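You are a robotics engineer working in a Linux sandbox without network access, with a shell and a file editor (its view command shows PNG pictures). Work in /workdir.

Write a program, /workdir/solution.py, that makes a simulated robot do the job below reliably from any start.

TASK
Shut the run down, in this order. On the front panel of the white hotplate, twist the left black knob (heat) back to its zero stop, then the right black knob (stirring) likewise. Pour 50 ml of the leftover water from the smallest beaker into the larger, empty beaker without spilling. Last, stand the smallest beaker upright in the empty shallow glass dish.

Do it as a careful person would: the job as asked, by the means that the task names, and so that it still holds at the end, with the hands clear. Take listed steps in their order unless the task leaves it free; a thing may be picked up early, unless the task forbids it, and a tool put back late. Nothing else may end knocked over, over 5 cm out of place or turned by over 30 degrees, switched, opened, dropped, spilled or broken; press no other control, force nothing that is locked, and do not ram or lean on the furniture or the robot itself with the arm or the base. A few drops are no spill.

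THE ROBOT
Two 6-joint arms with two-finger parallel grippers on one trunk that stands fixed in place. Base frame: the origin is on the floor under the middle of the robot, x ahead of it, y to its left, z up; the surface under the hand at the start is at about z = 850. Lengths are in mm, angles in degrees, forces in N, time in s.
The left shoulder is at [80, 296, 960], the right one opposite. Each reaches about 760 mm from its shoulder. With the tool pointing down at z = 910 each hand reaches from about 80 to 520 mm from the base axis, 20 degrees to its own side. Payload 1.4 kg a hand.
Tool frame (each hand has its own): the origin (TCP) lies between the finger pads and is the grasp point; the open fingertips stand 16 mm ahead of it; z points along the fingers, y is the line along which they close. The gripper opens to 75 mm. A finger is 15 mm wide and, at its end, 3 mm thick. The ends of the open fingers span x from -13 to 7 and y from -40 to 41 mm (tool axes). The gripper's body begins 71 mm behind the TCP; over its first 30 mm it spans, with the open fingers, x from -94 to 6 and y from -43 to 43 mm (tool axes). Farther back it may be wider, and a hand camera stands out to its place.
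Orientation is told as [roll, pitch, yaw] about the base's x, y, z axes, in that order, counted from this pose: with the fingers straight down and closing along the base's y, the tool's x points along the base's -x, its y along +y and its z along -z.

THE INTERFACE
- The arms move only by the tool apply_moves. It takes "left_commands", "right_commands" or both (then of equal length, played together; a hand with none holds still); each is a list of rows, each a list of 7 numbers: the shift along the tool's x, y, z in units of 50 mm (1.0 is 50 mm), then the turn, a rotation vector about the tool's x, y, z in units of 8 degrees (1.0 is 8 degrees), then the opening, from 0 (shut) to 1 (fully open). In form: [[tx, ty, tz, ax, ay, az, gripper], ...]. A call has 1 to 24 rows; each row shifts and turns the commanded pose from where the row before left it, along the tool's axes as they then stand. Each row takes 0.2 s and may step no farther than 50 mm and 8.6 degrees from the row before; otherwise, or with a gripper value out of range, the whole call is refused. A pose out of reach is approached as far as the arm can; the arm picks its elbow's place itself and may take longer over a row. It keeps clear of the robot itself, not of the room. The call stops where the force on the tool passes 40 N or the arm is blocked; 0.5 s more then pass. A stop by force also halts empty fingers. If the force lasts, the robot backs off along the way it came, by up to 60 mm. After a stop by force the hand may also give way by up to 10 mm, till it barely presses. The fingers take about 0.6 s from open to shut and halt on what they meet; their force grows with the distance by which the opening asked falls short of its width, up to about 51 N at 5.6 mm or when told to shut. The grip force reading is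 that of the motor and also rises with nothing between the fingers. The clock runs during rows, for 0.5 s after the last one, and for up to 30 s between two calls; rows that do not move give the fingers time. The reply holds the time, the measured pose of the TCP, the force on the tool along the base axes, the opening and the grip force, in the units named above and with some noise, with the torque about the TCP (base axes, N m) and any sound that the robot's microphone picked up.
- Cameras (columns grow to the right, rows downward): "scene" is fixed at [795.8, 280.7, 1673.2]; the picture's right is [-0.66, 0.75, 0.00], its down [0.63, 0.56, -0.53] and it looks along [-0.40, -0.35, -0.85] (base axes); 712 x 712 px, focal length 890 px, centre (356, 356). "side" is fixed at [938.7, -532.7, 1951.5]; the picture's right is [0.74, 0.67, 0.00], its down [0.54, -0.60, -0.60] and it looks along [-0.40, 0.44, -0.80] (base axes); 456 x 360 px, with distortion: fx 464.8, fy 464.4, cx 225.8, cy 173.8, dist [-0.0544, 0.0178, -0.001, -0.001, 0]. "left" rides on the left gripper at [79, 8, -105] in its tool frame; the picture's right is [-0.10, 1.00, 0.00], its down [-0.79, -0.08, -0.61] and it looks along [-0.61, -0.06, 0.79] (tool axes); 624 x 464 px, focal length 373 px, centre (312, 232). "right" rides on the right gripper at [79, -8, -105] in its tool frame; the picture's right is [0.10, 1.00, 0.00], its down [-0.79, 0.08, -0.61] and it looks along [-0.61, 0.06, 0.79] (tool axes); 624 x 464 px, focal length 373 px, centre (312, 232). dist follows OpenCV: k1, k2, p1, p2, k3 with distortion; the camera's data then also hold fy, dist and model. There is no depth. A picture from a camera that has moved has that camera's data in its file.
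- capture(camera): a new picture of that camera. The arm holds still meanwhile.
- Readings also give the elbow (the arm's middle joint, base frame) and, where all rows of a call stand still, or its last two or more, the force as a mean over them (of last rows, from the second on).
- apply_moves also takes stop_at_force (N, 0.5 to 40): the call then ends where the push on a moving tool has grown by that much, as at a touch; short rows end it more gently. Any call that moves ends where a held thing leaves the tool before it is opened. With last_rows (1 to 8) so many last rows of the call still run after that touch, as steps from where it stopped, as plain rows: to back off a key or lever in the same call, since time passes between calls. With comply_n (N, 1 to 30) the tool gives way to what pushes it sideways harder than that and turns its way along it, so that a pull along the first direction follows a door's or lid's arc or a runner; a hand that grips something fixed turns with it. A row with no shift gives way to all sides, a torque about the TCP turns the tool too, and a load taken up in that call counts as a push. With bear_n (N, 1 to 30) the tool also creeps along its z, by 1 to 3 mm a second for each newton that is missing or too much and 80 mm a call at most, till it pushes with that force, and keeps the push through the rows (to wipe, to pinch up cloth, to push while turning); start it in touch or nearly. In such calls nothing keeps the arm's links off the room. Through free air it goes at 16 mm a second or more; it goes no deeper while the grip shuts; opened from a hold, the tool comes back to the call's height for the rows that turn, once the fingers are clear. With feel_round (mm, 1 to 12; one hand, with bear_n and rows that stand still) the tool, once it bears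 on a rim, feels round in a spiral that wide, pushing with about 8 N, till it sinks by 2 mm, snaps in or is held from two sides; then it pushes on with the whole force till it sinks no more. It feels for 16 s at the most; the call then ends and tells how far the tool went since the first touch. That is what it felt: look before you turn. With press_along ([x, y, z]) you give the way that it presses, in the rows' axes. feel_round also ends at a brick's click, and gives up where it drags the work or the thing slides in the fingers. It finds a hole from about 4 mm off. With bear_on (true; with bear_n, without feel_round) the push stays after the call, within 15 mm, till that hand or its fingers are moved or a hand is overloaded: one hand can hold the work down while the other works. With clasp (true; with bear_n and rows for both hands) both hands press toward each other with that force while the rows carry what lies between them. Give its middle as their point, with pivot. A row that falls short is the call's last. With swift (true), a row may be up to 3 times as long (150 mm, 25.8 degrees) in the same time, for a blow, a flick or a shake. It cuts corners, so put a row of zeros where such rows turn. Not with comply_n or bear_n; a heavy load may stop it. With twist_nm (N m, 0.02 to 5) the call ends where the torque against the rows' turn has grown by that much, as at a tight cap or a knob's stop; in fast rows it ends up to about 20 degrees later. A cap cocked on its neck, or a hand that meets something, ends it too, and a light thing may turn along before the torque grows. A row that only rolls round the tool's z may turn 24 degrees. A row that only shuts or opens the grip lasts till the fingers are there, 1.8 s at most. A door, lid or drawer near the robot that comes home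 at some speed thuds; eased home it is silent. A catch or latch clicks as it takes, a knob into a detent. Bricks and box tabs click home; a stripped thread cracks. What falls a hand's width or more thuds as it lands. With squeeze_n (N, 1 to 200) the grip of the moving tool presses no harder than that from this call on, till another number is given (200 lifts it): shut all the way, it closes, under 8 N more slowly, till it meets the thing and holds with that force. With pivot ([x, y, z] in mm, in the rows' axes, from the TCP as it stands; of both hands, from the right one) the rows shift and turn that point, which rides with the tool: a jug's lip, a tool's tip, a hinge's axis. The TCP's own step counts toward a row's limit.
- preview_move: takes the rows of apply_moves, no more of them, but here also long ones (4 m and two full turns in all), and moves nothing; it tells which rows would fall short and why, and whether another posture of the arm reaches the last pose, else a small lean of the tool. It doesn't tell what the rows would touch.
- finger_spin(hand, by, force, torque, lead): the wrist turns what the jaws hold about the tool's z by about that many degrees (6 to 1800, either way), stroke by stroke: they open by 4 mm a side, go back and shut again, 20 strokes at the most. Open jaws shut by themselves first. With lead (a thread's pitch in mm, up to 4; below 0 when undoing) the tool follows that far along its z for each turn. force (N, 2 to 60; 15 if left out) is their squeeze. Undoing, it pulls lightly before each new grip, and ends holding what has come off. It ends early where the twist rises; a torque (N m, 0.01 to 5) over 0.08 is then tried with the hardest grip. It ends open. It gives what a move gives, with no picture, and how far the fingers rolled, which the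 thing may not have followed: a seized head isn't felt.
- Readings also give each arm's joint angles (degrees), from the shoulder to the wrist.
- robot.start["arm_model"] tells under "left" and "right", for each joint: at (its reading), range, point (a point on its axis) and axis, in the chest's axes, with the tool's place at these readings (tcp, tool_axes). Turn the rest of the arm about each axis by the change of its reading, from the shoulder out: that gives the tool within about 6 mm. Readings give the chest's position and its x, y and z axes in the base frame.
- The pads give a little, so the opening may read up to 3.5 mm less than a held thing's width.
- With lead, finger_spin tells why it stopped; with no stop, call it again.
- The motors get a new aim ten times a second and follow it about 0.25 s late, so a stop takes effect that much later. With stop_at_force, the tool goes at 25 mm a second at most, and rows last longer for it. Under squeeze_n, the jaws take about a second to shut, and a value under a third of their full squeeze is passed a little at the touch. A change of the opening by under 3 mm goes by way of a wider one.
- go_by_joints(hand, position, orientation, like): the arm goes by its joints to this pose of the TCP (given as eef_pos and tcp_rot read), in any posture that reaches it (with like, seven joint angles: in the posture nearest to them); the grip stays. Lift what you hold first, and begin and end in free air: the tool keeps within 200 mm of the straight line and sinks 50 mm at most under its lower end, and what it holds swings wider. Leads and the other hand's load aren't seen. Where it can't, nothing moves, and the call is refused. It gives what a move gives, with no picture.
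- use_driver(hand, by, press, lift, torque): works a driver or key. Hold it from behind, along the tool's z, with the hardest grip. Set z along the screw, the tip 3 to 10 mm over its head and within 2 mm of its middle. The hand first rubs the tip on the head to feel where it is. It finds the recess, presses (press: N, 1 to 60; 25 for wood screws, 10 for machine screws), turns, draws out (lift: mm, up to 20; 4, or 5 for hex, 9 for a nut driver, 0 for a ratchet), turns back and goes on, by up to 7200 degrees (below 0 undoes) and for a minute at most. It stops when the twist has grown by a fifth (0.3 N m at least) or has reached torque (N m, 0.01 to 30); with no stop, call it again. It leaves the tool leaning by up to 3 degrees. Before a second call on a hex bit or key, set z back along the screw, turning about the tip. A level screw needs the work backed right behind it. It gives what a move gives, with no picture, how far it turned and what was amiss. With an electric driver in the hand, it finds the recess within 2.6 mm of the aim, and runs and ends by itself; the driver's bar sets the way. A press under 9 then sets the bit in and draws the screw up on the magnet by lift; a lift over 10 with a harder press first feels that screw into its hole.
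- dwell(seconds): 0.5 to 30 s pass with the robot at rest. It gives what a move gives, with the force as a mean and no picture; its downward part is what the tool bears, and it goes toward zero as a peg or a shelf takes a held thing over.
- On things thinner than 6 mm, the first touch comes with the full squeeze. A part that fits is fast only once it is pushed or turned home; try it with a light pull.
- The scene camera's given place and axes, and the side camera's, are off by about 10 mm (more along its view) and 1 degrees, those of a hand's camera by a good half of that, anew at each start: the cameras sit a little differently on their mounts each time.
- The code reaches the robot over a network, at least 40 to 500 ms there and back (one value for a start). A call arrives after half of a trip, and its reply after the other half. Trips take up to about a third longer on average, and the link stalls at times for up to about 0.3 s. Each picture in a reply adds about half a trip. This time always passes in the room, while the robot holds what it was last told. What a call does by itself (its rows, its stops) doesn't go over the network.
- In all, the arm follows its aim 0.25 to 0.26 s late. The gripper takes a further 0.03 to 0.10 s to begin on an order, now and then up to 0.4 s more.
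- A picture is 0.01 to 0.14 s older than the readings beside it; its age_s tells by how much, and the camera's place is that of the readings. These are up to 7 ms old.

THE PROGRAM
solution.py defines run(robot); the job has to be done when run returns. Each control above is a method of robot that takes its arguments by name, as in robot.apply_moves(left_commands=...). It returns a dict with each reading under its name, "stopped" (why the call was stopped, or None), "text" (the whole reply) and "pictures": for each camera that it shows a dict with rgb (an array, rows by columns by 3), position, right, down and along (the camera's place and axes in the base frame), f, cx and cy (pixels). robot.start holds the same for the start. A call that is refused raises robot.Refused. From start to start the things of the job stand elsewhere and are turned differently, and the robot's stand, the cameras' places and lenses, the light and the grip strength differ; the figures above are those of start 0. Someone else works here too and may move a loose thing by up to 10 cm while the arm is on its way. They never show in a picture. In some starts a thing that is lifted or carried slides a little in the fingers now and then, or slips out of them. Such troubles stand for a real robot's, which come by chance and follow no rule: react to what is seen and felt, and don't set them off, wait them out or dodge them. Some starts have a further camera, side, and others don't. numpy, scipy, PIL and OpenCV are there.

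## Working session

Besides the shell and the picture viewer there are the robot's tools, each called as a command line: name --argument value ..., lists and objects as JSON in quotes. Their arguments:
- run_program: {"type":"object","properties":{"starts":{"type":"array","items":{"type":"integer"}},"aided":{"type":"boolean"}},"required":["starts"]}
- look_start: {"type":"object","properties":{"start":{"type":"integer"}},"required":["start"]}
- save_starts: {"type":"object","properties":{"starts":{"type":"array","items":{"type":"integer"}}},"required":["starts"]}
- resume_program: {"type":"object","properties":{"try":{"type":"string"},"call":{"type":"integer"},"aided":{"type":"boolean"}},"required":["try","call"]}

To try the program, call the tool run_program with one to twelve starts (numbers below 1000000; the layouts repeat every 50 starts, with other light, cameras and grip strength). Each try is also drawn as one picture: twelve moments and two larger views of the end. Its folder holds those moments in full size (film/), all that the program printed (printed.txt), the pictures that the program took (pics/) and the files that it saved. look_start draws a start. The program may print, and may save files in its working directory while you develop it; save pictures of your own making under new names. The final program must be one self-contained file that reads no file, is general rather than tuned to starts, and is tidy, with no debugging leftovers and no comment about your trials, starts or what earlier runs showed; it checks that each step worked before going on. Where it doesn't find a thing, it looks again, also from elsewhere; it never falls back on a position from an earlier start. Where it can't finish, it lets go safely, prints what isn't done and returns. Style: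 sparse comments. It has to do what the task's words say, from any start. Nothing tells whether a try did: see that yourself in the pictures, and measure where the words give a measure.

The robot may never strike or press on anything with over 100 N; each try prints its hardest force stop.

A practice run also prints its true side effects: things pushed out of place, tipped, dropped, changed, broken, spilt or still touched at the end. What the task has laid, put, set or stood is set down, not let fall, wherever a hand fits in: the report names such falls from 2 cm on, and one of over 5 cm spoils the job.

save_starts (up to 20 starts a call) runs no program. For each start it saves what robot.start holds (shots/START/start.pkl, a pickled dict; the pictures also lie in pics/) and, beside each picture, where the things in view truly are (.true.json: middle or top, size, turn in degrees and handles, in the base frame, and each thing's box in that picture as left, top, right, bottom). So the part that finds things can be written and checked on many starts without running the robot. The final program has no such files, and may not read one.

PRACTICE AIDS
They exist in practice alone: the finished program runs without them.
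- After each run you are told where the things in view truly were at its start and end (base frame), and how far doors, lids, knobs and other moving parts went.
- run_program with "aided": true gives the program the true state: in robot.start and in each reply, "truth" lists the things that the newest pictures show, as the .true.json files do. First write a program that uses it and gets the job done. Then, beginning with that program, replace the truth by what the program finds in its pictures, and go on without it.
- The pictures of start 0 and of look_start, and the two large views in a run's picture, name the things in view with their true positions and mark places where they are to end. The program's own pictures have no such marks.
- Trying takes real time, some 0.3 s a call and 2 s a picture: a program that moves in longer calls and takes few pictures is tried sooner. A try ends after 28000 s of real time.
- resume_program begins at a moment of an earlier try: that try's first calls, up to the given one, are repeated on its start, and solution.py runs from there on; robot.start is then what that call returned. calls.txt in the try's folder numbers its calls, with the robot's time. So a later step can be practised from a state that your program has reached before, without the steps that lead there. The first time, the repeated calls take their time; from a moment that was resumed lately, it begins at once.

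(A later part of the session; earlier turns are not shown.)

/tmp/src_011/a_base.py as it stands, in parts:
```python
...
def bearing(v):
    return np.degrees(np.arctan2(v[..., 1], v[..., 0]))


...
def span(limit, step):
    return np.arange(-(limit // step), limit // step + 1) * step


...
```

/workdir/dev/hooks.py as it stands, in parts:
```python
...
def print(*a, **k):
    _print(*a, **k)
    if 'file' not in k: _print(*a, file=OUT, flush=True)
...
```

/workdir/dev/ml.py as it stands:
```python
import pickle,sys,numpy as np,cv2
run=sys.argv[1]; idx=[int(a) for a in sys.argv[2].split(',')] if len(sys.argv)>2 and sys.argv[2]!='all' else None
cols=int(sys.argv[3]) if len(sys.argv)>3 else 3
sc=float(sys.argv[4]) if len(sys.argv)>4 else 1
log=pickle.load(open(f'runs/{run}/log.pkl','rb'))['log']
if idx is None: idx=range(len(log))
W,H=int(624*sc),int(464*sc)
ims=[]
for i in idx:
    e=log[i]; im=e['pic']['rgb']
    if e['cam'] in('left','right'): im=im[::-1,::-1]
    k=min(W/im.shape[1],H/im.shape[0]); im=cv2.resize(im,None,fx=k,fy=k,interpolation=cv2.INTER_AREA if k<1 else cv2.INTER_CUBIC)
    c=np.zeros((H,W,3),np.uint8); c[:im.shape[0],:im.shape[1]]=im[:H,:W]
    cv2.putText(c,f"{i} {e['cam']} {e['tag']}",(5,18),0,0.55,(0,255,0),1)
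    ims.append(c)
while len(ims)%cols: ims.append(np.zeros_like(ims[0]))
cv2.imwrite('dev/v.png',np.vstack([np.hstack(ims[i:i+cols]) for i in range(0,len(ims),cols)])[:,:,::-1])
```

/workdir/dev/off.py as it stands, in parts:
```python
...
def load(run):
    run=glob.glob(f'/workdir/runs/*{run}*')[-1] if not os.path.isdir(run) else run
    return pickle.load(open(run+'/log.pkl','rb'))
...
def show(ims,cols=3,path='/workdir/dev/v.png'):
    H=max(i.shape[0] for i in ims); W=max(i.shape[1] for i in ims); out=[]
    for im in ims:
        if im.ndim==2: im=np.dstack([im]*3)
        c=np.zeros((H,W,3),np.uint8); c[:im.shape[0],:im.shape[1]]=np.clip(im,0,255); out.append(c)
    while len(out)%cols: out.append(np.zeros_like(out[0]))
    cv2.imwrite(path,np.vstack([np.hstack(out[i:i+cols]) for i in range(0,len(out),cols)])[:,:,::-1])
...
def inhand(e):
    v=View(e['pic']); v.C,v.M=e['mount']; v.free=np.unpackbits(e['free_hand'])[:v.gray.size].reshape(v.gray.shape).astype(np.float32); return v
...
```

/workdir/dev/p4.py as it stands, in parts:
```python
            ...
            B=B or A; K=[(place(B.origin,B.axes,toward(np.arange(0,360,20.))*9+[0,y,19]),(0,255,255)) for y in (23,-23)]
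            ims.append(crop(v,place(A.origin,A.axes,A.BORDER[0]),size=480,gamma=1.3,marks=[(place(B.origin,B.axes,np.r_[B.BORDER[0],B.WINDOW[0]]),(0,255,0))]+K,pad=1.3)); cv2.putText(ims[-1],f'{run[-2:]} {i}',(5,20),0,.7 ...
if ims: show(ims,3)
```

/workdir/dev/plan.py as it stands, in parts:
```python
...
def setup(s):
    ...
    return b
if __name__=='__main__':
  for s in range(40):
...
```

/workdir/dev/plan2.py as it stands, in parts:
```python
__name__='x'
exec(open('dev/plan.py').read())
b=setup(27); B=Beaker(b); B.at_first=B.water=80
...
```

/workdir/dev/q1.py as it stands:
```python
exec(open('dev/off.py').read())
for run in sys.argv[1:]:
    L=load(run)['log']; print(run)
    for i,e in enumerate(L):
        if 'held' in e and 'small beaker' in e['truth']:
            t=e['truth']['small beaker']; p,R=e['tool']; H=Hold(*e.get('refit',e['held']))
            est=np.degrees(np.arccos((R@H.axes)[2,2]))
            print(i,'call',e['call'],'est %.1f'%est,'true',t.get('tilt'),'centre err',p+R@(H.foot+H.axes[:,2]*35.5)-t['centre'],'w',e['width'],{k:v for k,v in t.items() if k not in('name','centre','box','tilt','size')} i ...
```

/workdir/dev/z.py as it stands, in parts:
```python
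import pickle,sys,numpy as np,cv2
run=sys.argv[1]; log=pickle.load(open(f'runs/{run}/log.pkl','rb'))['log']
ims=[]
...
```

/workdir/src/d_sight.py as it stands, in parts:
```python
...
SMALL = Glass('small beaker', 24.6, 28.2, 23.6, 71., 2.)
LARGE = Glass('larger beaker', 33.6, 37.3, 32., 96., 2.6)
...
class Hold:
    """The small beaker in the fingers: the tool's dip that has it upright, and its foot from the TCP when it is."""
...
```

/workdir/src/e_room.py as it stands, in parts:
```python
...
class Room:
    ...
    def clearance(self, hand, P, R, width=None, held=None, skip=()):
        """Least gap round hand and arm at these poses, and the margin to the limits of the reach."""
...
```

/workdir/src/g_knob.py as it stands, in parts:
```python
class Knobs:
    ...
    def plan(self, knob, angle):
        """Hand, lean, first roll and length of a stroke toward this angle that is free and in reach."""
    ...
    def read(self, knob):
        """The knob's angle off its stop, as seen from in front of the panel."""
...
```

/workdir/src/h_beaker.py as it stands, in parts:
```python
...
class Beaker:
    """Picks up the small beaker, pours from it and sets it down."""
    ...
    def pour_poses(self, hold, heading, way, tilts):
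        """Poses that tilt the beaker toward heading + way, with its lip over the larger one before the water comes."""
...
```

```bash
cd /workdir && python dev/q1.py 012_start70 012_start77 012_start85 012_start83 | cut -c1-90; grep -E '^      c(7[0-9]) ' runs/012_start53/trace.txt | cut -c1-190; cat > dev/h7.py <<'E'
exec(open('dev/off.py').read())
ims=[]
for spec in sys.argv[1:]:
    run,idx=spec.split(':'); L=load(run)['log']
    for i in map(int,idx.split(',')):
        e=L[i]; v=inhand(e); H=Hold(*e.get('refit',e['held']))
        im=cv2.resize(v.rgb[::-1,::-1][:,80:544],(500,500),interpolation=cv2.INTER_CUBIC); im=(255*(im/255.)**(1/1.2)).astype(np.uint8)
        ims.append(im); cv2.putText(ims[-1],f'{run[-2:]} {i}',(5,20),0,.7,(0,255,0),2)
show(ims,3)
E
python dev/h7.py 012_start53:23,24,25 012_start62:28,31,34
```

```text
012_start70
29 call 109 est 0.4 true 1 centre err [1.4 2.5 0.6] w 54.2 
30 call 113 est 0.7 true 2 centre err [-1.4  1.8 -1.2] w 53.8 {'yaw': 37.0, 'foot_top_z': 
31 call 116 est 0.4 true 2 centre err [-0.7  3.8  0. ] w 53.8 
32 call 118 est 42.9 true 41 centre err [-1.2  3.9 -1.4] w 53.8 
33 call 121 est 71.1 true 69 centre err [-0.8  2.4 -1.6] w 53.4 
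34 call 127 est 0.2 true 2 centre err [-0.5  1.8 -0.4] w 53.4 
35 call 129 est 0.3 true 4 centre err [-2.9  2.6 -0.9] w 53.0 
36 call 131 est 0.4 true 4 centre err [-3.8  1.8 -0.8] w 53.0 
012_start77
29 call 100 est 0.5 true 0 centre err [15.6  5.4 -0.3] w 52.0 
30 call 102 est 0.3 true 1 centre err [15.1  4.6 -0.9] w 52.0 {'yaw': 10.0, 'foot_top_z': 
35 call 118 est 0.2 true 0 centre err [15.8  7.1 -0.3] w 52.0 
36 call 120 est 0.3 true 0 centre err [14.6  7.2  0.1] w 52.0 
41 call 137 est 0.5 true 0 centre err [14.9  8.2  0.2] w 52.0 
42 call 139 est 0.1 true 0 centre err [15.4  7.3 -0.7] w 52.0 
47 call 155 est 0.2 true 0 centre err [16.3  7.9  0.5] w 51.7 
48 call 157 est 0.5 true 0 centre err [14.7  7.5 -0.8] w 51.7 
53 call 176 est 0.3 true 0 centre err [14.2  5.3 -0.9] w 51.7 
54 call 179 est 0.6 true 1 centre err [15.   4.5 -0.7] w 51.7 
012_start85
23 call 75 est 0.1 true 0 centre err [ 5.9 -3.7 -0.3] w 51.8 
24 call 78 est 1.2 true 2 centre err [ 8.3 -2.5  0.5] w 51.8 
25 call 81 est 1.1 true 2 centre err [ 7.6 -3.1  0.4] w 51.8 
26 call 83 est 42.4 true 42 centre err [ 6.2 -1.4 -1.4] w 51.8 
27 call 86 est 71.1 true 71 centre err [ 6.9 -2.  -1.8] w 51.6 
28 call 92 est 0.7 true 1 centre err [ 7.4 -3.2  0.5] w 51.6 
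29 call 95 est 0.8 true 1 centre err [ 7.  -2.7 -0.8] w 51.6 
30 call 97 est 0.0 true 0 centre err [ 6.4 -2.3  0.2] w 51.6 {'yaw': -7.0, 'foot_top_z': [
012_start83
29 call 104 est 0.3 true 1 centre err [ 1.4  0.7 -0.3] w 51.2 
30 call 108 est 0.9 true 1 centre err [ 0.5  3.  -0.9] w 51.2 {'yaw': -68.0, 'foot_top_z':
31 call 111 est 0.5 true 1 centre err [ 1.3  2.1 -0.4] w 51.2 
32 call 113 est 42.3 true 41 centre err [0.1 1.  0.8] w 51.2 
33 call 116 est 70.9 true 70 centre err [-0.5  1.5  1.3] w 50.8 
34 call 122 est 0.2 true 1 centre err [1.6 2.2 0.6] w 50.8 
35 call 124 est 0.4 true 1 centre err [ 1.2  2.8 -0. ] w 50.8 
36 call 126 est 0.4 true 1 centre err [0.5 0.6 0.3] w 50.8 
      c71 t136.2 right rows 6 p [414.6 -34.9 890.1] qerr [-0.1 -0.  -0.   0.2  0.3  0.3] bias [-0.1  0.1 -0.1 -0.2  0.  -0.1] F [-1.7 -1.5 -0.3] w 51.2
      c72 t138.1 right rows 6 p [415.2 -34.  920.8] qerr [ 0.   0.  -0.1  0.5  0.2  0.1] bias [-0.1  0.1 -0.1 -0.2  0.  -0.1] F [-0.5 -0.9 -3.6] w 51.2
      c74 t143.9 right rows 19 p [ 386.9 -332.2  999.5] qerr [ 0.1 -0.1  0.3 -0.3 -0.2  0.4] bias [-0.1  0.2 -0.2  0.   0.1 -0.1] F [-4.3  2.6 -3.6] w 52.5
      c77 t148.6 right rows 6 p [ 443.6 -295.9  974.6] qerr [ 0.4  0.2 -0.3  0.2  0.6  0.1] bias [-0.   0.1 -0.1 -0.1  0.   0.1] F [-3.7  0.7 -3.3] w 52.5
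```

View /workdir/dev/v.png

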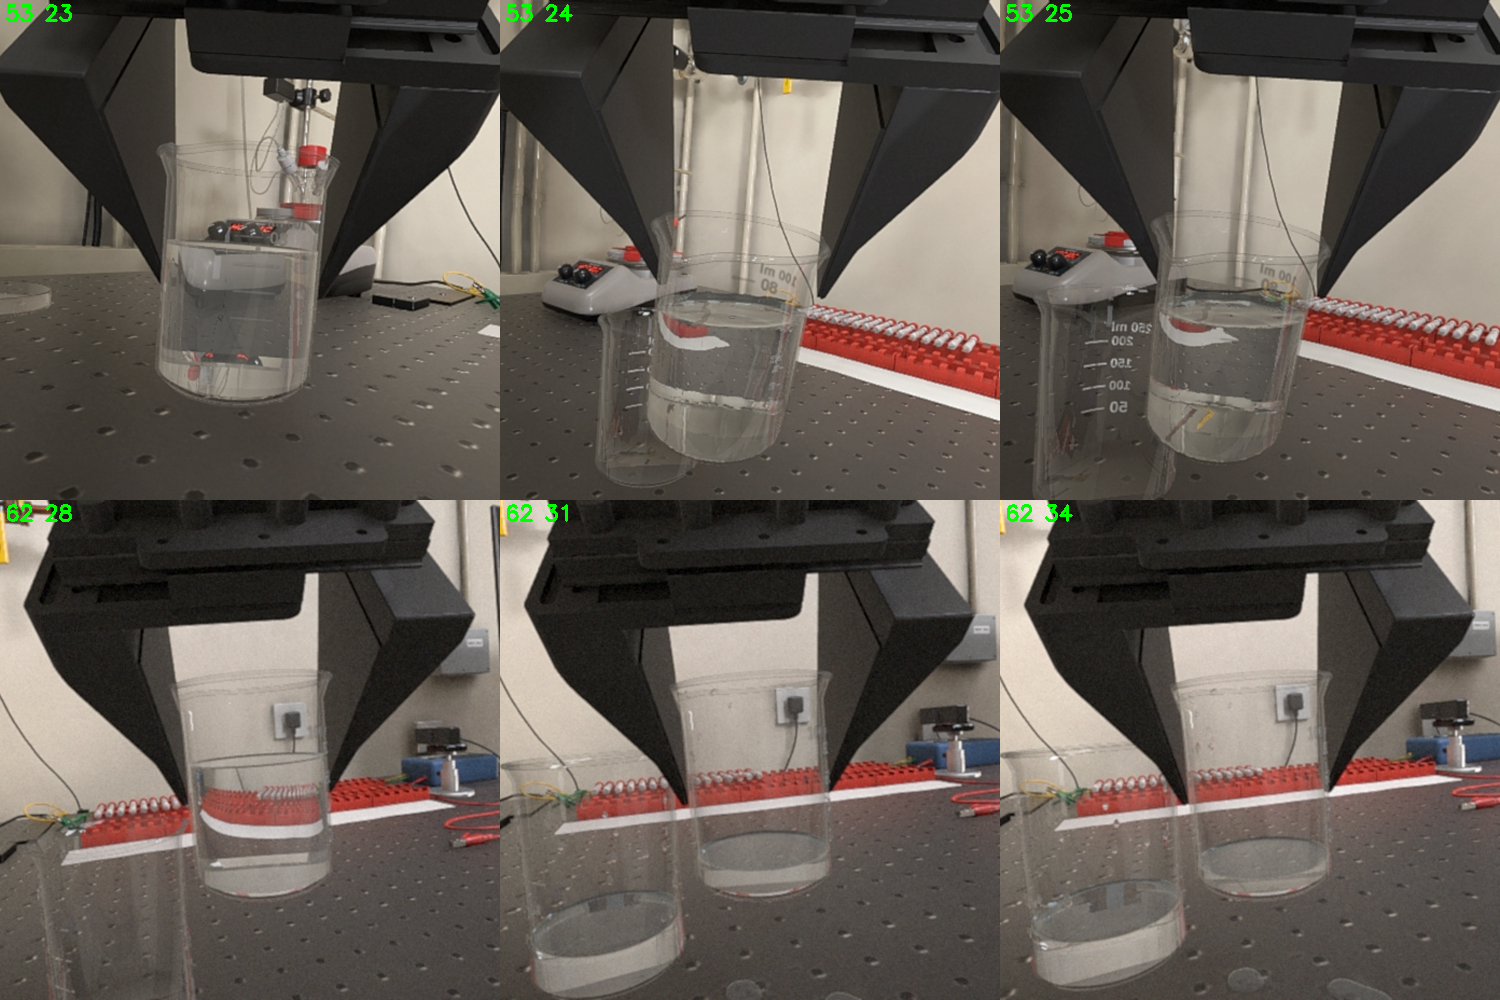

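```bash
cd /workdir && ls runs/012_start62/film runs/012_start62/pics | head -30; python dev/ml.py 012_start62 29,30,31,33,37,38 3 0.8
```

```text
runs/012_start62/film:
00_0s.png
01_18s.png
02_46s.png
03_68s.png
04_84s.png
05_101s.png
06_129s.png
07_157s.png
08_190s.png
09_227s.png
10_291s.png
11_331s.png

runs/012_start62/pics:
000_left.json
000_left.png
000_right.json
000_right.png
000_scene.json
000_scene.png
000_side.json
000_side.png
005_left.json
005_left.png
007_left.json
007_left.png
012_right.json
012_right.png
015_right.json
```

View /workdir/dev/v.png

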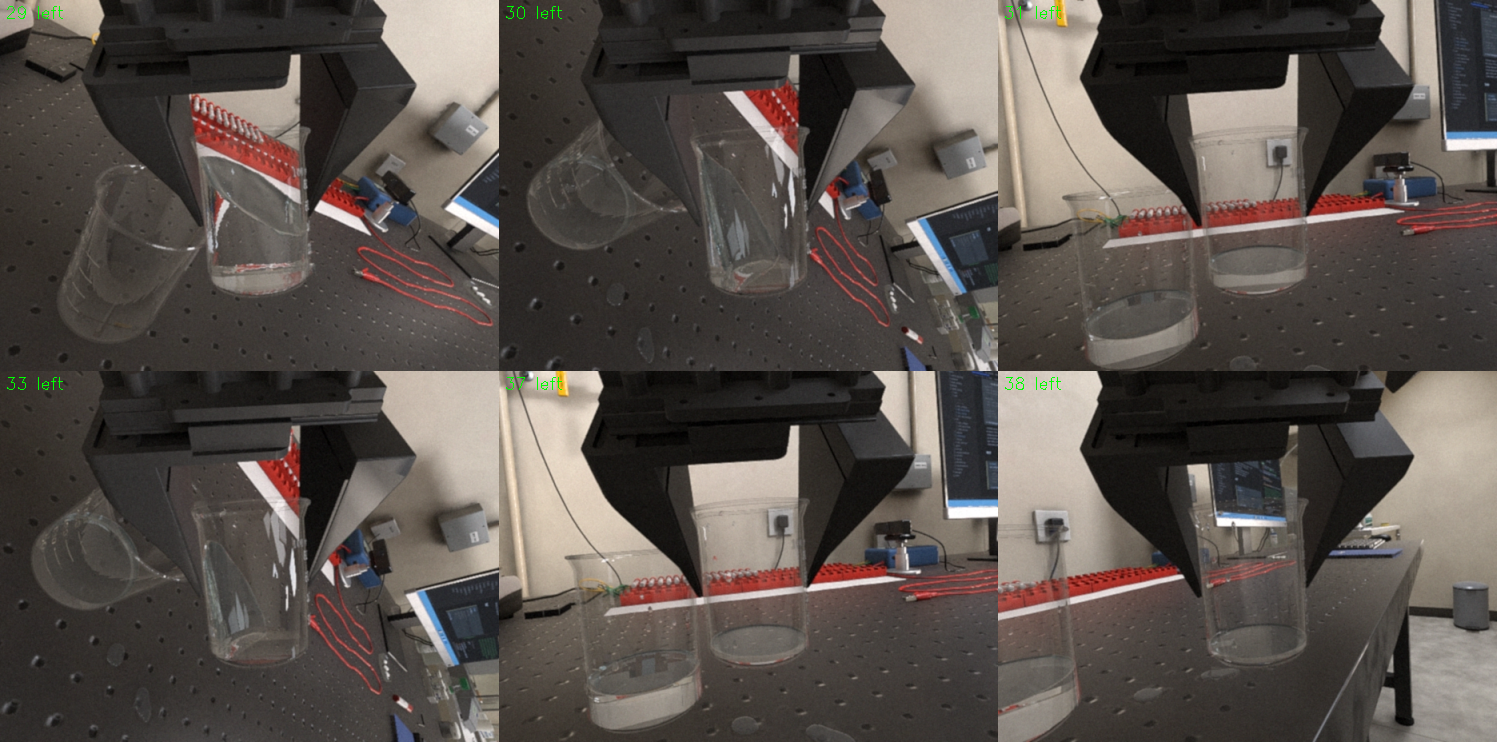

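```bash
cd /workdir && cat > dev/ml2.py <<'E'
import pickle,sys,numpy as np,cv2
cols=int(sys.argv[1]); sc=float(sys.argv[2]); W,H=int(624*sc),int(464*sc); ims=[]
for spec in sys.argv[3:]:
    run,idx=spec.split(':'); log=pickle.load(open(f'runs/{run}/log.pkl','rb'))['log']
    for i in map(int,idx.split(',')):
        e=log[i]; im=e['pic']['rgb']
        if e['cam'] in('left','right'): im=im[::-1,::-1]
        k=min(W/im.shape[1],H/im.shape[0]); im=cv2.resize(im,None,fx=k,fy=k,interpolation=cv2.INTER_AREA if k<1 else cv2.INTER_CUBIC)
        im=(255*(im/255.)**(1/1.3)).astype(np.uint8)
        c=np.zeros((H,W,3),np.uint8); c[:im.shape[0],:im.shape[1]]=im[:H,:W]
        cv2.putText(c,f"{run} {i} {e['cam']}",(5,18),0,0.55,(0,255,0),1); ims.append(c)
while len(ims)%cols: ims.append(np.zeros_like(ims[0]))
cv2.imwrite('dev/v.png',np.vstack([np.hstack(ims[i:i+cols]) for i in range(0,len(ims),cols)])[:,:,::-1])
E
python dev/ml2.py 3 0.85 012_start83:33,35 012_start85:27,28 012_start70:33,34 011_start51:27,30 011_start58:36
```

```text
(no output)
```

View /workdir/dev/v.png

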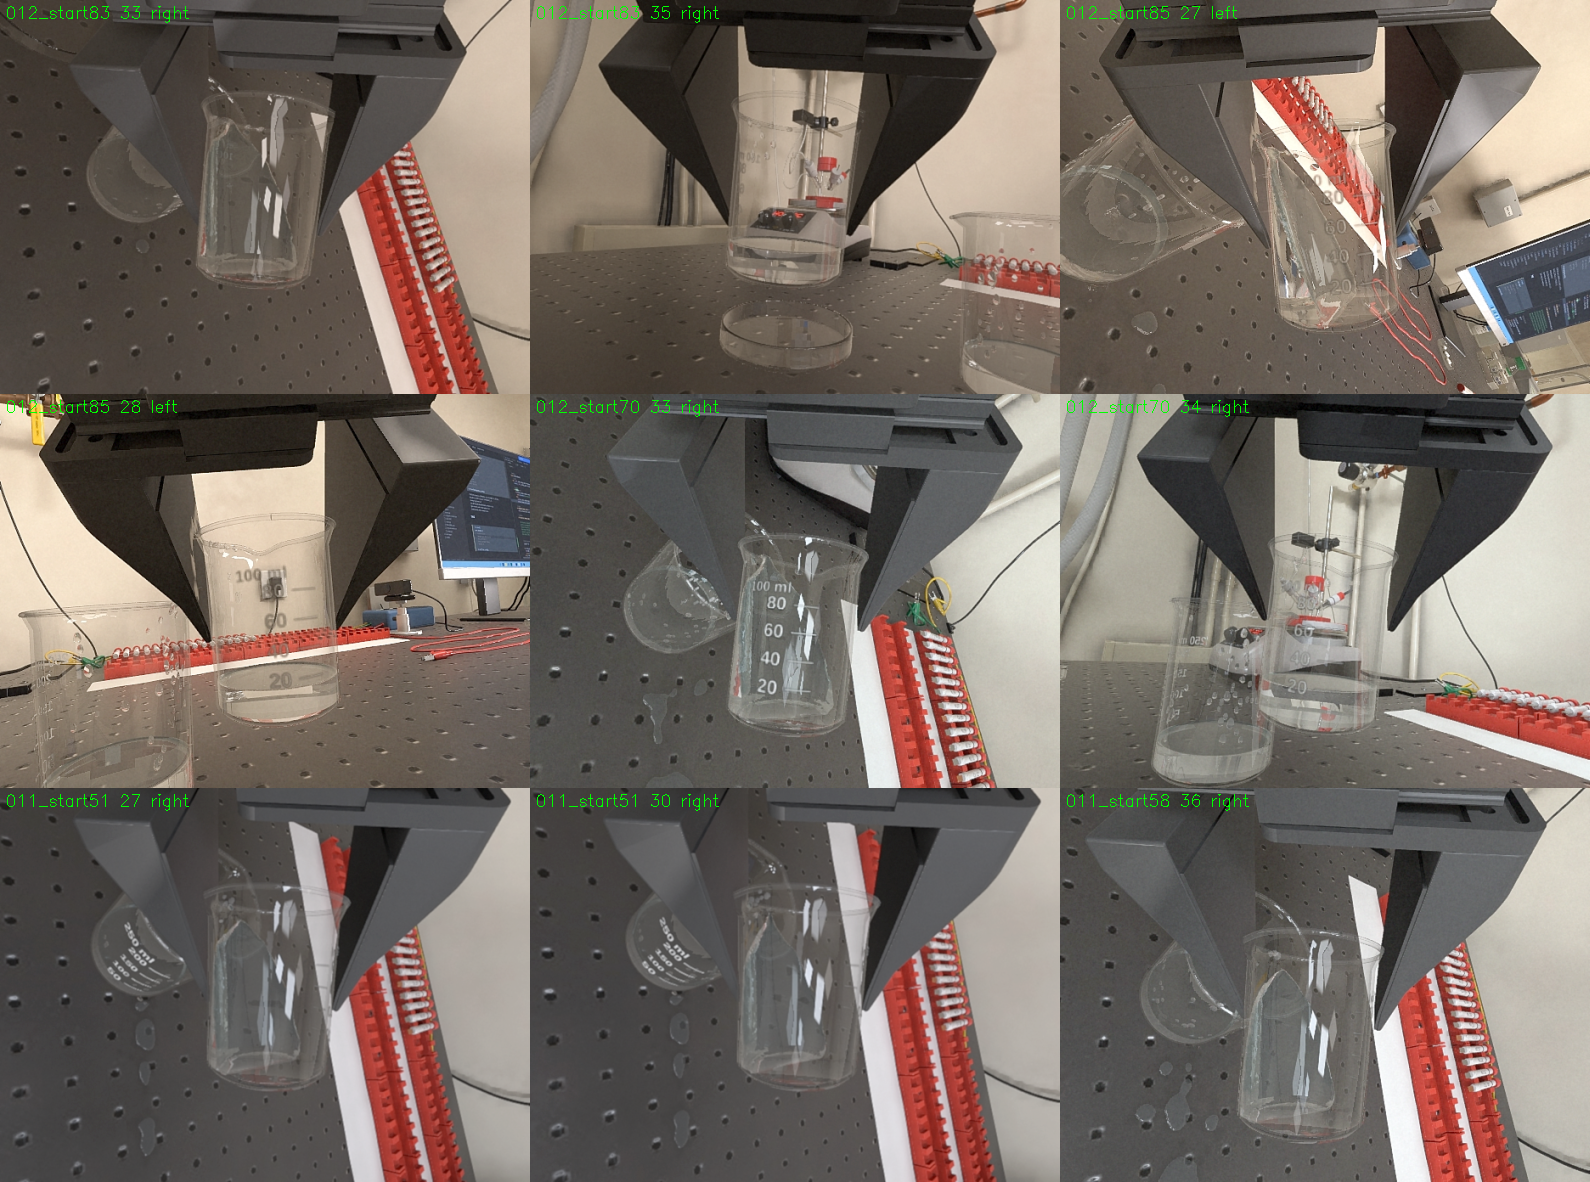

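```bash
cd /workdir && cat > dev/plan3.py <<'E'
exec(open('dev/plan.py').read().split("if __name__")[0])
# feasibility of pours per way with the hand checked against the larger beaker
for s in (27,20,8,35,26,12,0):
    b=setup(s); B=Beaker(b); B.at_first=B.water=70; print(s,b.room.spot[LARGE])
    tilts=np.linspace(0,79,9)
    for h in b.hands:
      for H in (Hold(41),Hold(36),Hold(41,(3,0,-33)),Hold(33,(3,0,-45))):
        o=[]
        for way in (35,45,55,65,75,85,-45,-65,-85):
            best=(-99,0,0)
            for off in span(80,10.):
                hd=bearing(b.room.spot[LARGE]-h.kin.foot[:2])+off
                P,R=B.pour_poses(H,hd,way,tilts)
                g,m=b.room.clearance(h,P,R,54,None,[SMALL]); g2,_=b.room.clearance(h,P,R,54,H,[SMALL,LARGE])
                if g2.min()>7 and m.min()>best[0]: best=(m.min(),g.min(),hd)
            o.append('%3.0f/%3.0f'%best[:2])
        print('  ',h.name[0],H.dip,H.offset[2],' '.join(o))
E
python dev/plan3.py
```

```text
27 [638. -50.]
   l 41 -40.0 -52/ 10 -40/  6 -30/  4 -22/  3 -15/  2 -10/ -3 -40/  6 -22/  3 -10/ -3
   l 36 -40.0 -46/ 10 -34/  6 -23/  4 -13/  3  -6/  3  -0/ -3 -34/  6 -13/  3  -0/ -3
   l 41 -33.0 -50/ 10 -39/  7 -29/  4 -20/  2 -14/  1  -9/ -4 -39/  7 -20/  2  -9/ -4
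   l 33 -45.0 -44/  9 -31/  6 -19/  4  -9/  3  -1/  3   4/ -2 -31/  6  -9/  3   4/ -2
   r 41 -40.0 -31/ 10 -19/  6  -9/  4  -1/  3   6/  2  11/ -3 -19/  6  -1/  3  11/ -3
   r 36 -40.0 -26/ 10 -13/  6  -2/  4   8/  3  16/  3  21/ -3 -13/  6   8/  3  21/ -3
   r 41 -33.0 -29/ 10 -18/  7  -8/  4   1/  2   8/  1  13/ -4 -18/  7   1/  2  12/ -4
   r 33 -45.0 -24/  9 -10/  6   2/  4  12/  3  20/  3  26/ -2 -10/  6  12/  3  26/ -2
20 [ 599. -110.]
   l 41 -40.0 -52/ 10 -41/  6 -31/  4 -22/  3 -16/  2 -11/ -3 -41/  6 -22/  3 -11/ -3
   l 36 -40.0 -47/ 10 -34/  6 -23/  4 -14/  3  -6/  3  -1/ -3 -34/  6 -14/  3  -1/ -3
   l 41 -33.0 -51/ 10 -40/  7 -30/  4 -21/  2 -14/  1 -10/ -4 -40/  7 -21/  2 -10/ -4
   l 33 -45.0 -45/  9 -32/  6 -20/  4 -10/  3  -2/  3   4/ -2 -32/  6 -10/  3   4/ -2
   r 41 -40.0  -5/ 10   7/  6  17/  4  25/  3  32/  2  33/ -3   6/  6  25/  3  33/ -3
   r 36 -40.0  -0/ 10  13/  6  24/  4  34/  3  41/  3  38/ -3  13/  6  34/  3  38/ -3
   r 41 -33.0  -4/ 10   8/  7  18/  4  27/  2  34/  1  33/ -4   8/  7  27/  2  33/ -4
   r 33 -45.0   2/  9  15/  6  28/  4  38/  3  44/  3  42/ -2  15/  6  38/  3  42/ -2
8 [ 613. -181.]
   l 41 -40.0 -78/ 10 -67/  6 -57/  4 -48/  3 -42/  2 -37/ -3 -67/  6 -48/  3 -37/ -3
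   l 36 -40.0 -73/ 10 -60/  6 -49/  4 -40/  3 -33/  3 -28/ -3 -60/  6 -40/  3 -28/ -3
   l 41 -33.0 -77/ 10 -65/  7 -55/  4 -47/  2 -41/  1 -36/ -4 -65/  7 -47/  2 -36/ -4
   l 33 -45.0 -71/  9 -57/  6 -45/  4 -36/  3 -28/  3 -23/ -2 -57/  6 -36/  3 -23/ -2
   r 41 -40.0  -2/ 10   9/  6  19/  4  28/  3  35/  2  33/ -3   9/  6  28/  3  33/ -3
   r 36 -40.0   2/ 10  15/  6  27/  4  37/  3  41/  3  40/ -3  15/  6  37/  3  40/ -3
   r 41 -33.0  -1/ 10  10/  7  21/  4  30/  2  37/  1  33/ -4  10/  7  29/  2  33/ -4
   r 33 -45.0   4/  9  18/  6  30/  4  41/  3  44/  3  42/ -2  18/  6  40/  3  42/ -2
35 [535. -99.]
   l 41 -40.0 -27/ 10 -15/  6  -5/  4   4/  3  10/  2  15/ -3 -15/  6   4/  3  15/ -3
   l 36 -40.0 -22/ 10  -9/  6   3/  4  12/  3  20/  3  25/ -3  -9/  6  12/  3  25/ -3
   l 41 -33.0 -25/ 10 -14/  7  -4/  4   5/  2  12/  1  17/ -4 -14/  7   5/  2  17/ -4
   l 33 -45.0 -20/  9  -6/  6   6/  4  16/  3  24/  3  30/ -2  -6/  6  16/  3  30/ -2
   r 41 -40.0  19/ 10  30/  6  41/  4  39/  3  45/  2  43/ -3  30/  6  39/  3  43/ -3
   r 36 -40.0  24/ 10  36/  6  48/  4  44/  3  43/  3  43/ -3  36/  6  44/  3  43/ -3
   r 41 -33.0  20/ 10  32/  7  42/  4  39/  2  44/  1  43/ -4  32/  7  39/  2  43/ -4
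   r 33 -45.0  25/  9  39/  6  48/  4  46/  3  43/  3  42/ -2  39/  6  46/  3  42/ -2
26 [586. -41.]
   l 41 -40.0 -29/ 10 -18/  6  -8/  4   1/  3   7/  2  12/ -3 -18/  6   1/  3  12/ -3
   l 36 -40.0 -25/ 10 -12/  6  -0/  4   9/  3  17/  3  22/ -3 -12/  6   9/  3  22/ -3
   l 41 -33.0 -28/ 10 -17/  7  -7/  4   2/  2   9/  1  14/ -4 -17/  7   2/  2  14/ -4
   l 33 -45.0 -23/  9  -9/  6   3/  4  13/  3  21/  3  27/ -2  -9/  6  13/  3  27/ -2
   r 41 -40.0 -11/ 10  -0/  6  10/  4  19/  3  26/  2  31/ -3  -0/  6  19/  3  31/ -3
   r 36 -40.0  -7/ 10   6/  6  18/  4  27/  3  35/  3  38/ -3   6/  6  27/  3  38/ -3
   r 41 -33.0 -10/ 10   1/  7  12/  4  20/  2  27/  1  32/ -4   1/  7  20/  2  32/ -4
   r 33 -45.0  -5/  9   9/  6  21/  4  31/  3  40/  3  41/ -2   9/  6  31/  3  41/ -2
12 [481. -78.]
   l 41 -40.0  -2/ 10   9/  6  19/  4  28/  3  35/  2  33/ -3   9/  6  28/  3  33/ -3
   l 36 -40.0   2/ 10  15/  6  27/  4  37/  3  41/  3  40/ -3  15/  6  37/  3  40/ -3
   l 41 -33.0  -1/ 10  10/  7  21/  4  30/  2  37/  1  33/ -4  10/  7  30/  2  33/ -4
   l 33 -45.0   4/  9  18/  6  30/  4  41/  3  44/  3  42/ -2  18/  6  41/  3  42/ -2
   r 41 -40.0  34/ 10  45/  6  43/  4  45/  3  44/  2  41/ -3  45/  6  45/  3  41/ -3
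   r 36 -40.0  37/ 10  44/  6  47/  4  43/  3  43/  3  43/ -3  44/  6  43/  3  43/ -3
   r 41 -33.0  35/ 10  46/  7  43/  4  44/  2  45/  1  42/ -4  46/  7  44/  2  42/ -4
   r 33 -45.0  34/  9  46/  6  47/  4  46/  3  43/  3  43/ -2  46/  6  46/  3  43/ -2
0 [ 529. -276.]
   l 41 -40.0 -99/  0 -99/  0 -99/  0 -99/  0 -68/  2 -49/ -3 -84/  6 -63/  3 -42/ -3
   l 36 -40.0 -99/  0 -99/  0 -94/  4 -86/  3 -56/  3 -38/ -3 -64/  6 -54/  3 -32/ -3
   l 41 -33.0 -99/  0 -99/  0 -99/  0 -96/  2 -65/  1 -47/ -4 -83/  7 -62/  2 -40/ -4
   l 33 -45.0 -99/  0 -99/  0 -99/  0 -81/  3 -51/  3 -33/ -2 -62/  6 -40/  3 -27/ -2
   r 41 -40.0  34/ 10  45/  6  44/  4  45/  3  44/  2  41/ -3  45/  6  45/  3  41/ -3
   r 36 -40.0  37/ 10  45/  6  47/  4  43/  3  44/  3  43/ -3  45/  6  43/  3  43/ -3
   r 41 -33.0  36/ 10  46/  7  43/  4  44/  2  45/  1  42/ -4  46/  7  44/  2  42/ -4
   r 33 -45.0  34/  9  46/  6  47/  4  45/  3  43/  3  42/ -2  46/  6  45/  3  42/ -2
```

```bash
cd /workdir && ls && cat build.sh && wc -l src/*.py dev/*.py && cat src/a_base.py src/b_view.py
```

```text
__pycache__
build.sh
dev
pics
runs
shots
solution.py
src
start0
#!/bin/bash
# usage: build.sh [dev files...]   (no args: the clean program)
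cd /workdir
if [ $# -eq 0 ]; then cat src/*.py | grep -v '^ *note(' | grep -v '# dbg$' > solution.py; else cat src/*.py > solution.py; fi
for f in "$@"; do cat dev/$f.py >> solution.py; done
python -m py_compile solution.py
   141 src/a_base.py
   129 src/b_view.py
   205 src/c_hand.py
   215 src/d_sight.py
    95 src/e_room.py
   134 src/f_job.py
    87 src/g_knob.py
   209 src/h_beaker.py
    42 src/i_run.py
    55 dev/arm0.py
    15 dev/crop.py
    31 dev/e2.py
    44 dev/e3.py
    35 dev/e4.py
    14 dev/g1.py
    19 dev/g2.py
    39 dev/g3.py
    30 dev/g4.py
    12 dev/h1.py
    19 dev/h2.py
    15 dev/h3.py
    11 dev/h4.py
    22 dev/h5.py
    11 dev/h6.py
     9 dev/h7.py
    90 dev/hooks.py
    87 dev/kin.py
    17 dev/ml.py
    13 dev/ml2.py
    11 dev/mont.py
    28 dev/off.py
    18 dev/p1.py
    14 dev/p2.py
    23 dev/p3.py
    15 dev/p4.py
    14 dev/p5.py
    27 dev/plan.py
    18 dev/plan2.py
    17 dev/plan3.py
     8 dev/q1.py
    10 dev/t1.py
    18 dev/t2.py
    15 dev/t3.py
    44 dev/t4.py
    61 dev/t5.py
    67 dev/t5b.py
    19 dev/t6.py
    22 dev/t7.py
    22 dev/t8.py
    18 dev/tab.py
   115 dev/vis0.py
    29 dev/x1.py
    13 dev/x2.py
    10 dev/x3.py
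     9 dev/x4.py
     0 dev/x5.py
    15 dev/z.py
  2525 total
"""Turn both hotplate knobs to zero, pour 50 ml into the larger beaker, stand the small beaker in the dish.

Units are mm and degrees. The joint readings are a few degrees off, so each hand finds its true pose from the
hole lattice of the table top, and everything is planned in the frame of that lattice.
"""
import copy

import cv2
import numpy as np
from scipy.optimize import least_squares, minimize
from scipy.sparse import coo_matrix
from scipy.sparse.csgraph import dijkstra
from scipy.spatial.transform import Rotation as Rot

TABLE = 850.
HOLE_PITCH = 25.
X, Y, UP = np.eye(3)
DOWN_POSE = np.diag([-1., 1., -1.])


class Trouble(Exception):
    """A step cannot be done."""


    """Something has changed, so the step has to start over."""


def unit(v):
    v = np.asarray(v, float)
    return v / np.maximum(np.linalg.norm(v, axis=-1, keepdims=True), 1e-9)


def norm(v):
    return np.linalg.norm(v, axis=-1)


def spin(vector):
    vector = np.asarray(vector, float)
    return Rot.from_rotvec(vector.reshape(-1, 3), degrees=True).as_matrix().reshape(vector.shape + (3,))


def turn(axis, angle):
    return spin(unit(axis) * np.asarray(angle, float)[..., None])


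def rotvec(R):
    return Rot.from_matrix(R).as_rotvec(degrees=True)


def aim(heading, dip):
    """Tool axes with the fingers closing level; a dip of 90 is straight down."""
    return turn(UP, heading) @ turn(Y, np.asarray(dip) - 90.) @ DOWN_POSE


def bearing(v):
    return np.degrees(np.arctan2(v[..., 1], v[..., 0]))


def toward(heading):
    return turn(UP, heading) @ X


def wrap(angle):
    return (angle + 180) % 360 - 180


def mesh(*axes):
    return np.stack(np.meshgrid(*axes, indexing='ij'), -1).reshape(-1, len(axes)).astype(float)


def span(limit, step):
    return np.arange(-(limit // step), limit // step + 1) * step


def place(p, R, points):
    """Points given in the frames (p, R), as seen from outside."""
    return p[..., None, :] + points @ np.swapaxes(R, -1, -2)


def between(a, b, s):
    """Poses at the shares s of the way from pose a to pose b."""
    s = np.asarray(s, float)[:, None]
    return a[0] + (b[0] - a[0]) * s, spin(rotvec(b[1] @ a[1].T) * s) @ a[1]


class Kinematics:
    """Closed-form model of a yaw, three-pitch, yaw, roll arm."""

    def __init__(self, model, chest):
        used = [i for i, axis in enumerate(model['axis']) if np.any(axis)]
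        self.at = np.array(model['at'])[used]
        self.range = np.array(model['range'])[used]
        self.axis = A = unit(np.array(model['axis'])[used])
        self.point = P = np.array(model['point'])[used] + chest
        self.tcp = np.array(model['tcp']) + chest
        self.R = Rot.from_matrix(np.array(model['tool_axes']).T).as_matrix()
        wrist = P[5] + np.linalg.lstsq(np.c_[A[4], -A[5]], P[5] - P[4], rcond=None)[0][1] * A[5]
        self.wrist = self.R.T @ (wrist - self.tcp)
        self.foot = P[0] * [1, 1, 0]
        chain = np.array([P[1], P[2], P[3], wrist]) - self.foot
        flat = np.c_[chain @ np.cross(A[1], UP), chain[:, 2]]
        self.shoulder = flat[0]
        self.link = norm(np.diff(flat, axis=0))
        self.sign = np.sign([A[0, 2], 1, 1, 1, A[4] @ self.R[:, 0], A[5] @ self.R[:, 2]])
        self.zero = np.zeros(6)
        self.zero = self.at - self.solve(self.tcp, self.R)[0]

    def forward(self, q):
        """Tool pose, and each joint's axis and a point on it."""
        R, t, axes, points = np.eye(3), np.zeros(3), [], []
        for axis, point, S in zip(self.axis, self.point, turn(self.axis, q - self.at)):
            axes.append(R @ axis)
            points.append(R @ point + t)
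            R, t = R @ S, R @ (point - S @ point) + t
        return R @ self.tcp + t, R @ self.R, np.array(axes), np.array(points)

    def solve(self, p, R):
        """Joint angles, the margin to the limits of the reach, and the places of elbow, forearm end and wrist."""
        wrist = p + R @ self.wrist
        out = unit((wrist - self.foot) * [1, 1, 0])
        side = np.cross(UP, out)
        z = R[..., 2]
        lean = np.sum(z * side, -1)
        way = unit(z - lean[..., None] * side)
        knuckle = wrist - self.link[2] * way
        origin = self.foot + out * self.shoulder[0] + UP * self.shoulder[1]
        r, h = np.sum((knuckle - origin) * out, -1), (knuckle - origin)[..., 2]
        a, b = self.link[:2]
        reach = np.hypot(r, h)
        bend = np.arccos(np.clip((reach ** 2 - a * a - b * b) / (2 * a * b), -1, 1))
        upper = np.arctan2(r, h) - np.arctan2(b * np.sin(bend), a + b * np.cos(bend))
        hand = np.arctan2(np.sum(way * out, -1), way[..., 2]) % (2 * np.pi)
        x0 = np.cross(side, way)
        roll = np.arctan2(np.sum(np.cross(x0, R[..., 0]) * z, -1), np.sum(x0 * R[..., 0], -1))
        angles = [np.arctan2(out[..., 1], out[..., 0]), upper, bend, hand - upper - bend,
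                  -np.arcsin(np.clip(lean, -1, 1)), roll]
        q = np.degrees(np.stack(angles, -1)) * self.sign + self.zero
        margin = np.minimum(np.minimum(q - self.range[:, 0], self.range[:, 1] - q).min(-1), (a + b - reach) / 2)
        elbow = origin + a * (np.sin(upper)[..., None] * out + np.cos(upper)[..., None] * UP)
        return q, margin, np.stack([elbow, knuckle, wrist], -2)


def sample(image, uv):
    flat = np.clip(uv, -1e4, 1e4).astype(np.float32).reshape(-1, 2)
    padded = np.zeros(((len(flat) // 4096 + 1) * 4096, 2), np.float32)
    padded[:len(flat)] = flat
    out = cv2.remap(image, padded.reshape(-1, 4096, 2), None, cv2.INTER_LINEAR)
    return out.reshape((-1,) + image.shape[2:])[:len(flat)].reshape(uv.shape[:-1] + image.shape[2:])


def blur(image, sigma):
    return cv2.GaussianBlur(image, (0, 0), sigma)


class View:
    """A hand camera's picture; C is the camera's place and M holds its axes as columns."""

    def __init__(self, picture):
        self.rgb = picture['rgb']
        self.gray = cv2.cvtColor(self.rgb, cv2.COLOR_RGB2GRAY).astype(np.float32)
        self.log = np.log(self.gray + 10)
        self.C = np.array(picture['position'], float)
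        self.M = Rot.from_matrix(np.array([picture[k] for k in ('right', 'down', 'along')], float).T).as_matrix()
        self.f = picture['f']
        self.centre = np.array([picture['cx'], picture['cy']]) - 0.5
        self.free = np.ones_like(self.gray)
        self.fields = {}

    def project(self, points, camera=None):
        C, M = camera or (self.C, self.M)
        local = (points - C) @ M
        return local[..., :2] / np.maximum(local[..., 2:], 1e-3) * self.f + self.centre

    def rays(self, uv):
        return np.c_[(uv - self.centre) / self.f, np.ones(len(uv))]

    def hide(self, points):
        hull = cv2.convexHull(np.clip(self.project(points), -5e3, 5e3).astype(np.int32))
        cv2.fillConvexPoly(self.free, hull, 0.)
        cv2.polylines(self.free, [hull], True, 0., 7)

    def find_holes(self, reach=420):
        """Pixels of the dark round holes in the table top."""
        xs, ys = (self.C[i] + span(reach, 1.) for i in (0, 1))
        uv = self.project(np.stack(np.broadcast_arrays(xs[:, None], ys, TABLE), -1))
        seen = cv2.erode(sample(self.free, uv), np.ones((9, 9)), borderValue=0) > 0.99
        top = sample(self.log, uv)
        smooth = blur(top, 1.3)
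        closed = cv2.morphologyEx(smooth, cv2.MORPH_CLOSE, cv2.getStructuringElement(cv2.MORPH_ELLIPSE, (13, 13)))
        spot = blur(top, 4.5) - blur(top, 1.8)
        i, j = np.nonzero(seen & (spot == cv2.dilate(spot, np.ones((15, 15)))) & (closed - smooth > 0.1) & (spot > 0.03))
        x = xs[i] + peak_shift(spot[i - 1, j], spot[i, j], spot[i + 1, j])
        y = ys[j] + peak_shift(spot[i, j - 1], spot[i, j], spot[i, j + 1])
        return self.project(np.c_[x, y, np.full(len(x), TABLE)])

    def fit_lattice(self):
        """Camera pose and covariance that put the holes on a lattice through the origin, or None."""
        rays = self.rays(self.find_holes())
        if len(rays) < 10:
            return None

        def to_table(x):
            C, M = self.C + x[3:], spin(np.degrees(x[:3])) @ self.M
            way = rays @ M.T
            return C, M, way * ((TABLE - C[2]) / np.minimum(way[:, 2:], -0.02))

        first = (self.C + to_table(np.zeros(6))[2])[:, :2]
        gaps = norm(first[:, None] - first) / HOLE_PITCH
        regular = (abs(gaps - 1) < 0.2).sum(1) - 2 * ((gaps < 0.7).sum(1) - 1)
        prior = np.diag(np.r_[np.radians([4, 4, 4]), 100, 100, 12] ** -2.)
        best_score, best = 9, None
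        for seed in np.argsort(norm(first - self.C[:2]) / 150 - np.minimum(regular, 4))[:6]:
            start = np.r_[0, 0, 0, off_lattice(first[seed]), 0]
            x, used = start.copy(), np.arange(len(rays)) == seed
            for step in range(14):
                C, M, way = to_table(x)
                miss = off_lattice(C[:2] + way[:, :2])
                slide = np.concatenate([np.tile(np.eye(2), (len(way), 1, 1)), (-way[:, :2] / way[:, 2:])[..., None]], 2)
                J = np.concatenate([slide @ np.cross(way[:, None], np.eye(3)), slide], 2)
                along = way[:, :2] / way[:, 2:]
                size = 0.3 ** 2 + (0.8 * norm(way) / self.f) ** 2
                noise = size[:, None, None] * (np.eye(2) + along[:, :, None] * along[:, None])
                JW = J[used].transpose(0, 2, 1) @ np.linalg.inv(noise[used])
                cov = np.linalg.inv(prior + (JW @ J[used]).sum(0))
                change = cov @ (np.einsum('nij,nj->i', JW, miss[used]) - prior @ (x - start))
                x += change
                miss -= J @ change
                S = J @ cov @ J.transpose(0, 2, 1) + noise
                chi = np.einsum('ni,nij,nj->n', miss, np.linalg.inv(S), miss)
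                spread = np.sqrt(S[:, 0, 0] + S[:, 1, 1])
                used = (chi < 7) & (spread < max(4.5, np.sort(spread)[4] * (step < 2)))
            score = np.sum(used * (1 - chi / 7))
            if score > best_score:
                best_score, best = score, to_table(x)[:2] + (cov,)
        self.lattice_score = best_score  # dbg
        return best


def off_lattice(xy):
    return np.round(xy / HOLE_PITCH) * HOLE_PITCH - xy


def peak_shift(before, top, after):
    return 0.5 * (before - after) / np.minimum(before - 2 * top + after, -1e-9)


def fit_outline(views, outline, x, spread):
    """Least-squares x for outline(view, x), which gives pixels on an edge and normals to its brighter side.

    Also returns the share of the points that lie on an edge in the end.
    """
    for reach in (6, 3, 2):
        edges, steps, count = [], span(reach, 0.25)[:, None], 0
        for view in views:
            uv, normal = outline(view, x)
            smooth = blur(view.gray, 0.8)
            rise = np.subtract(*(sample(smooth, uv[:, None] + normal[:, None] * (steps + d)) for d in (0.5, -0.5)))
            top = rise.argmax(1)
            good = (rise.max(1) > 5) & (top > 0) & (top < len(steps) - 1) & (sample(view.free, uv) > 0.99)
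            edges.append((view, good, uv + normal * steps[top], normal))
            count += len(uv)

        def misfit(x):
            misses = [np.sum((outline(view, x)[0] - uv) * normal, 1)[good] / 0.4 for view, good, uv, normal in edges]
            return np.concatenate(misses + [x / spread])

        fit = least_squares(misfit, x, loss='cauchy')
        x = fit.x
    return x, np.sum(abs(fit.fun[:-len(x)]) < 2) / count
```

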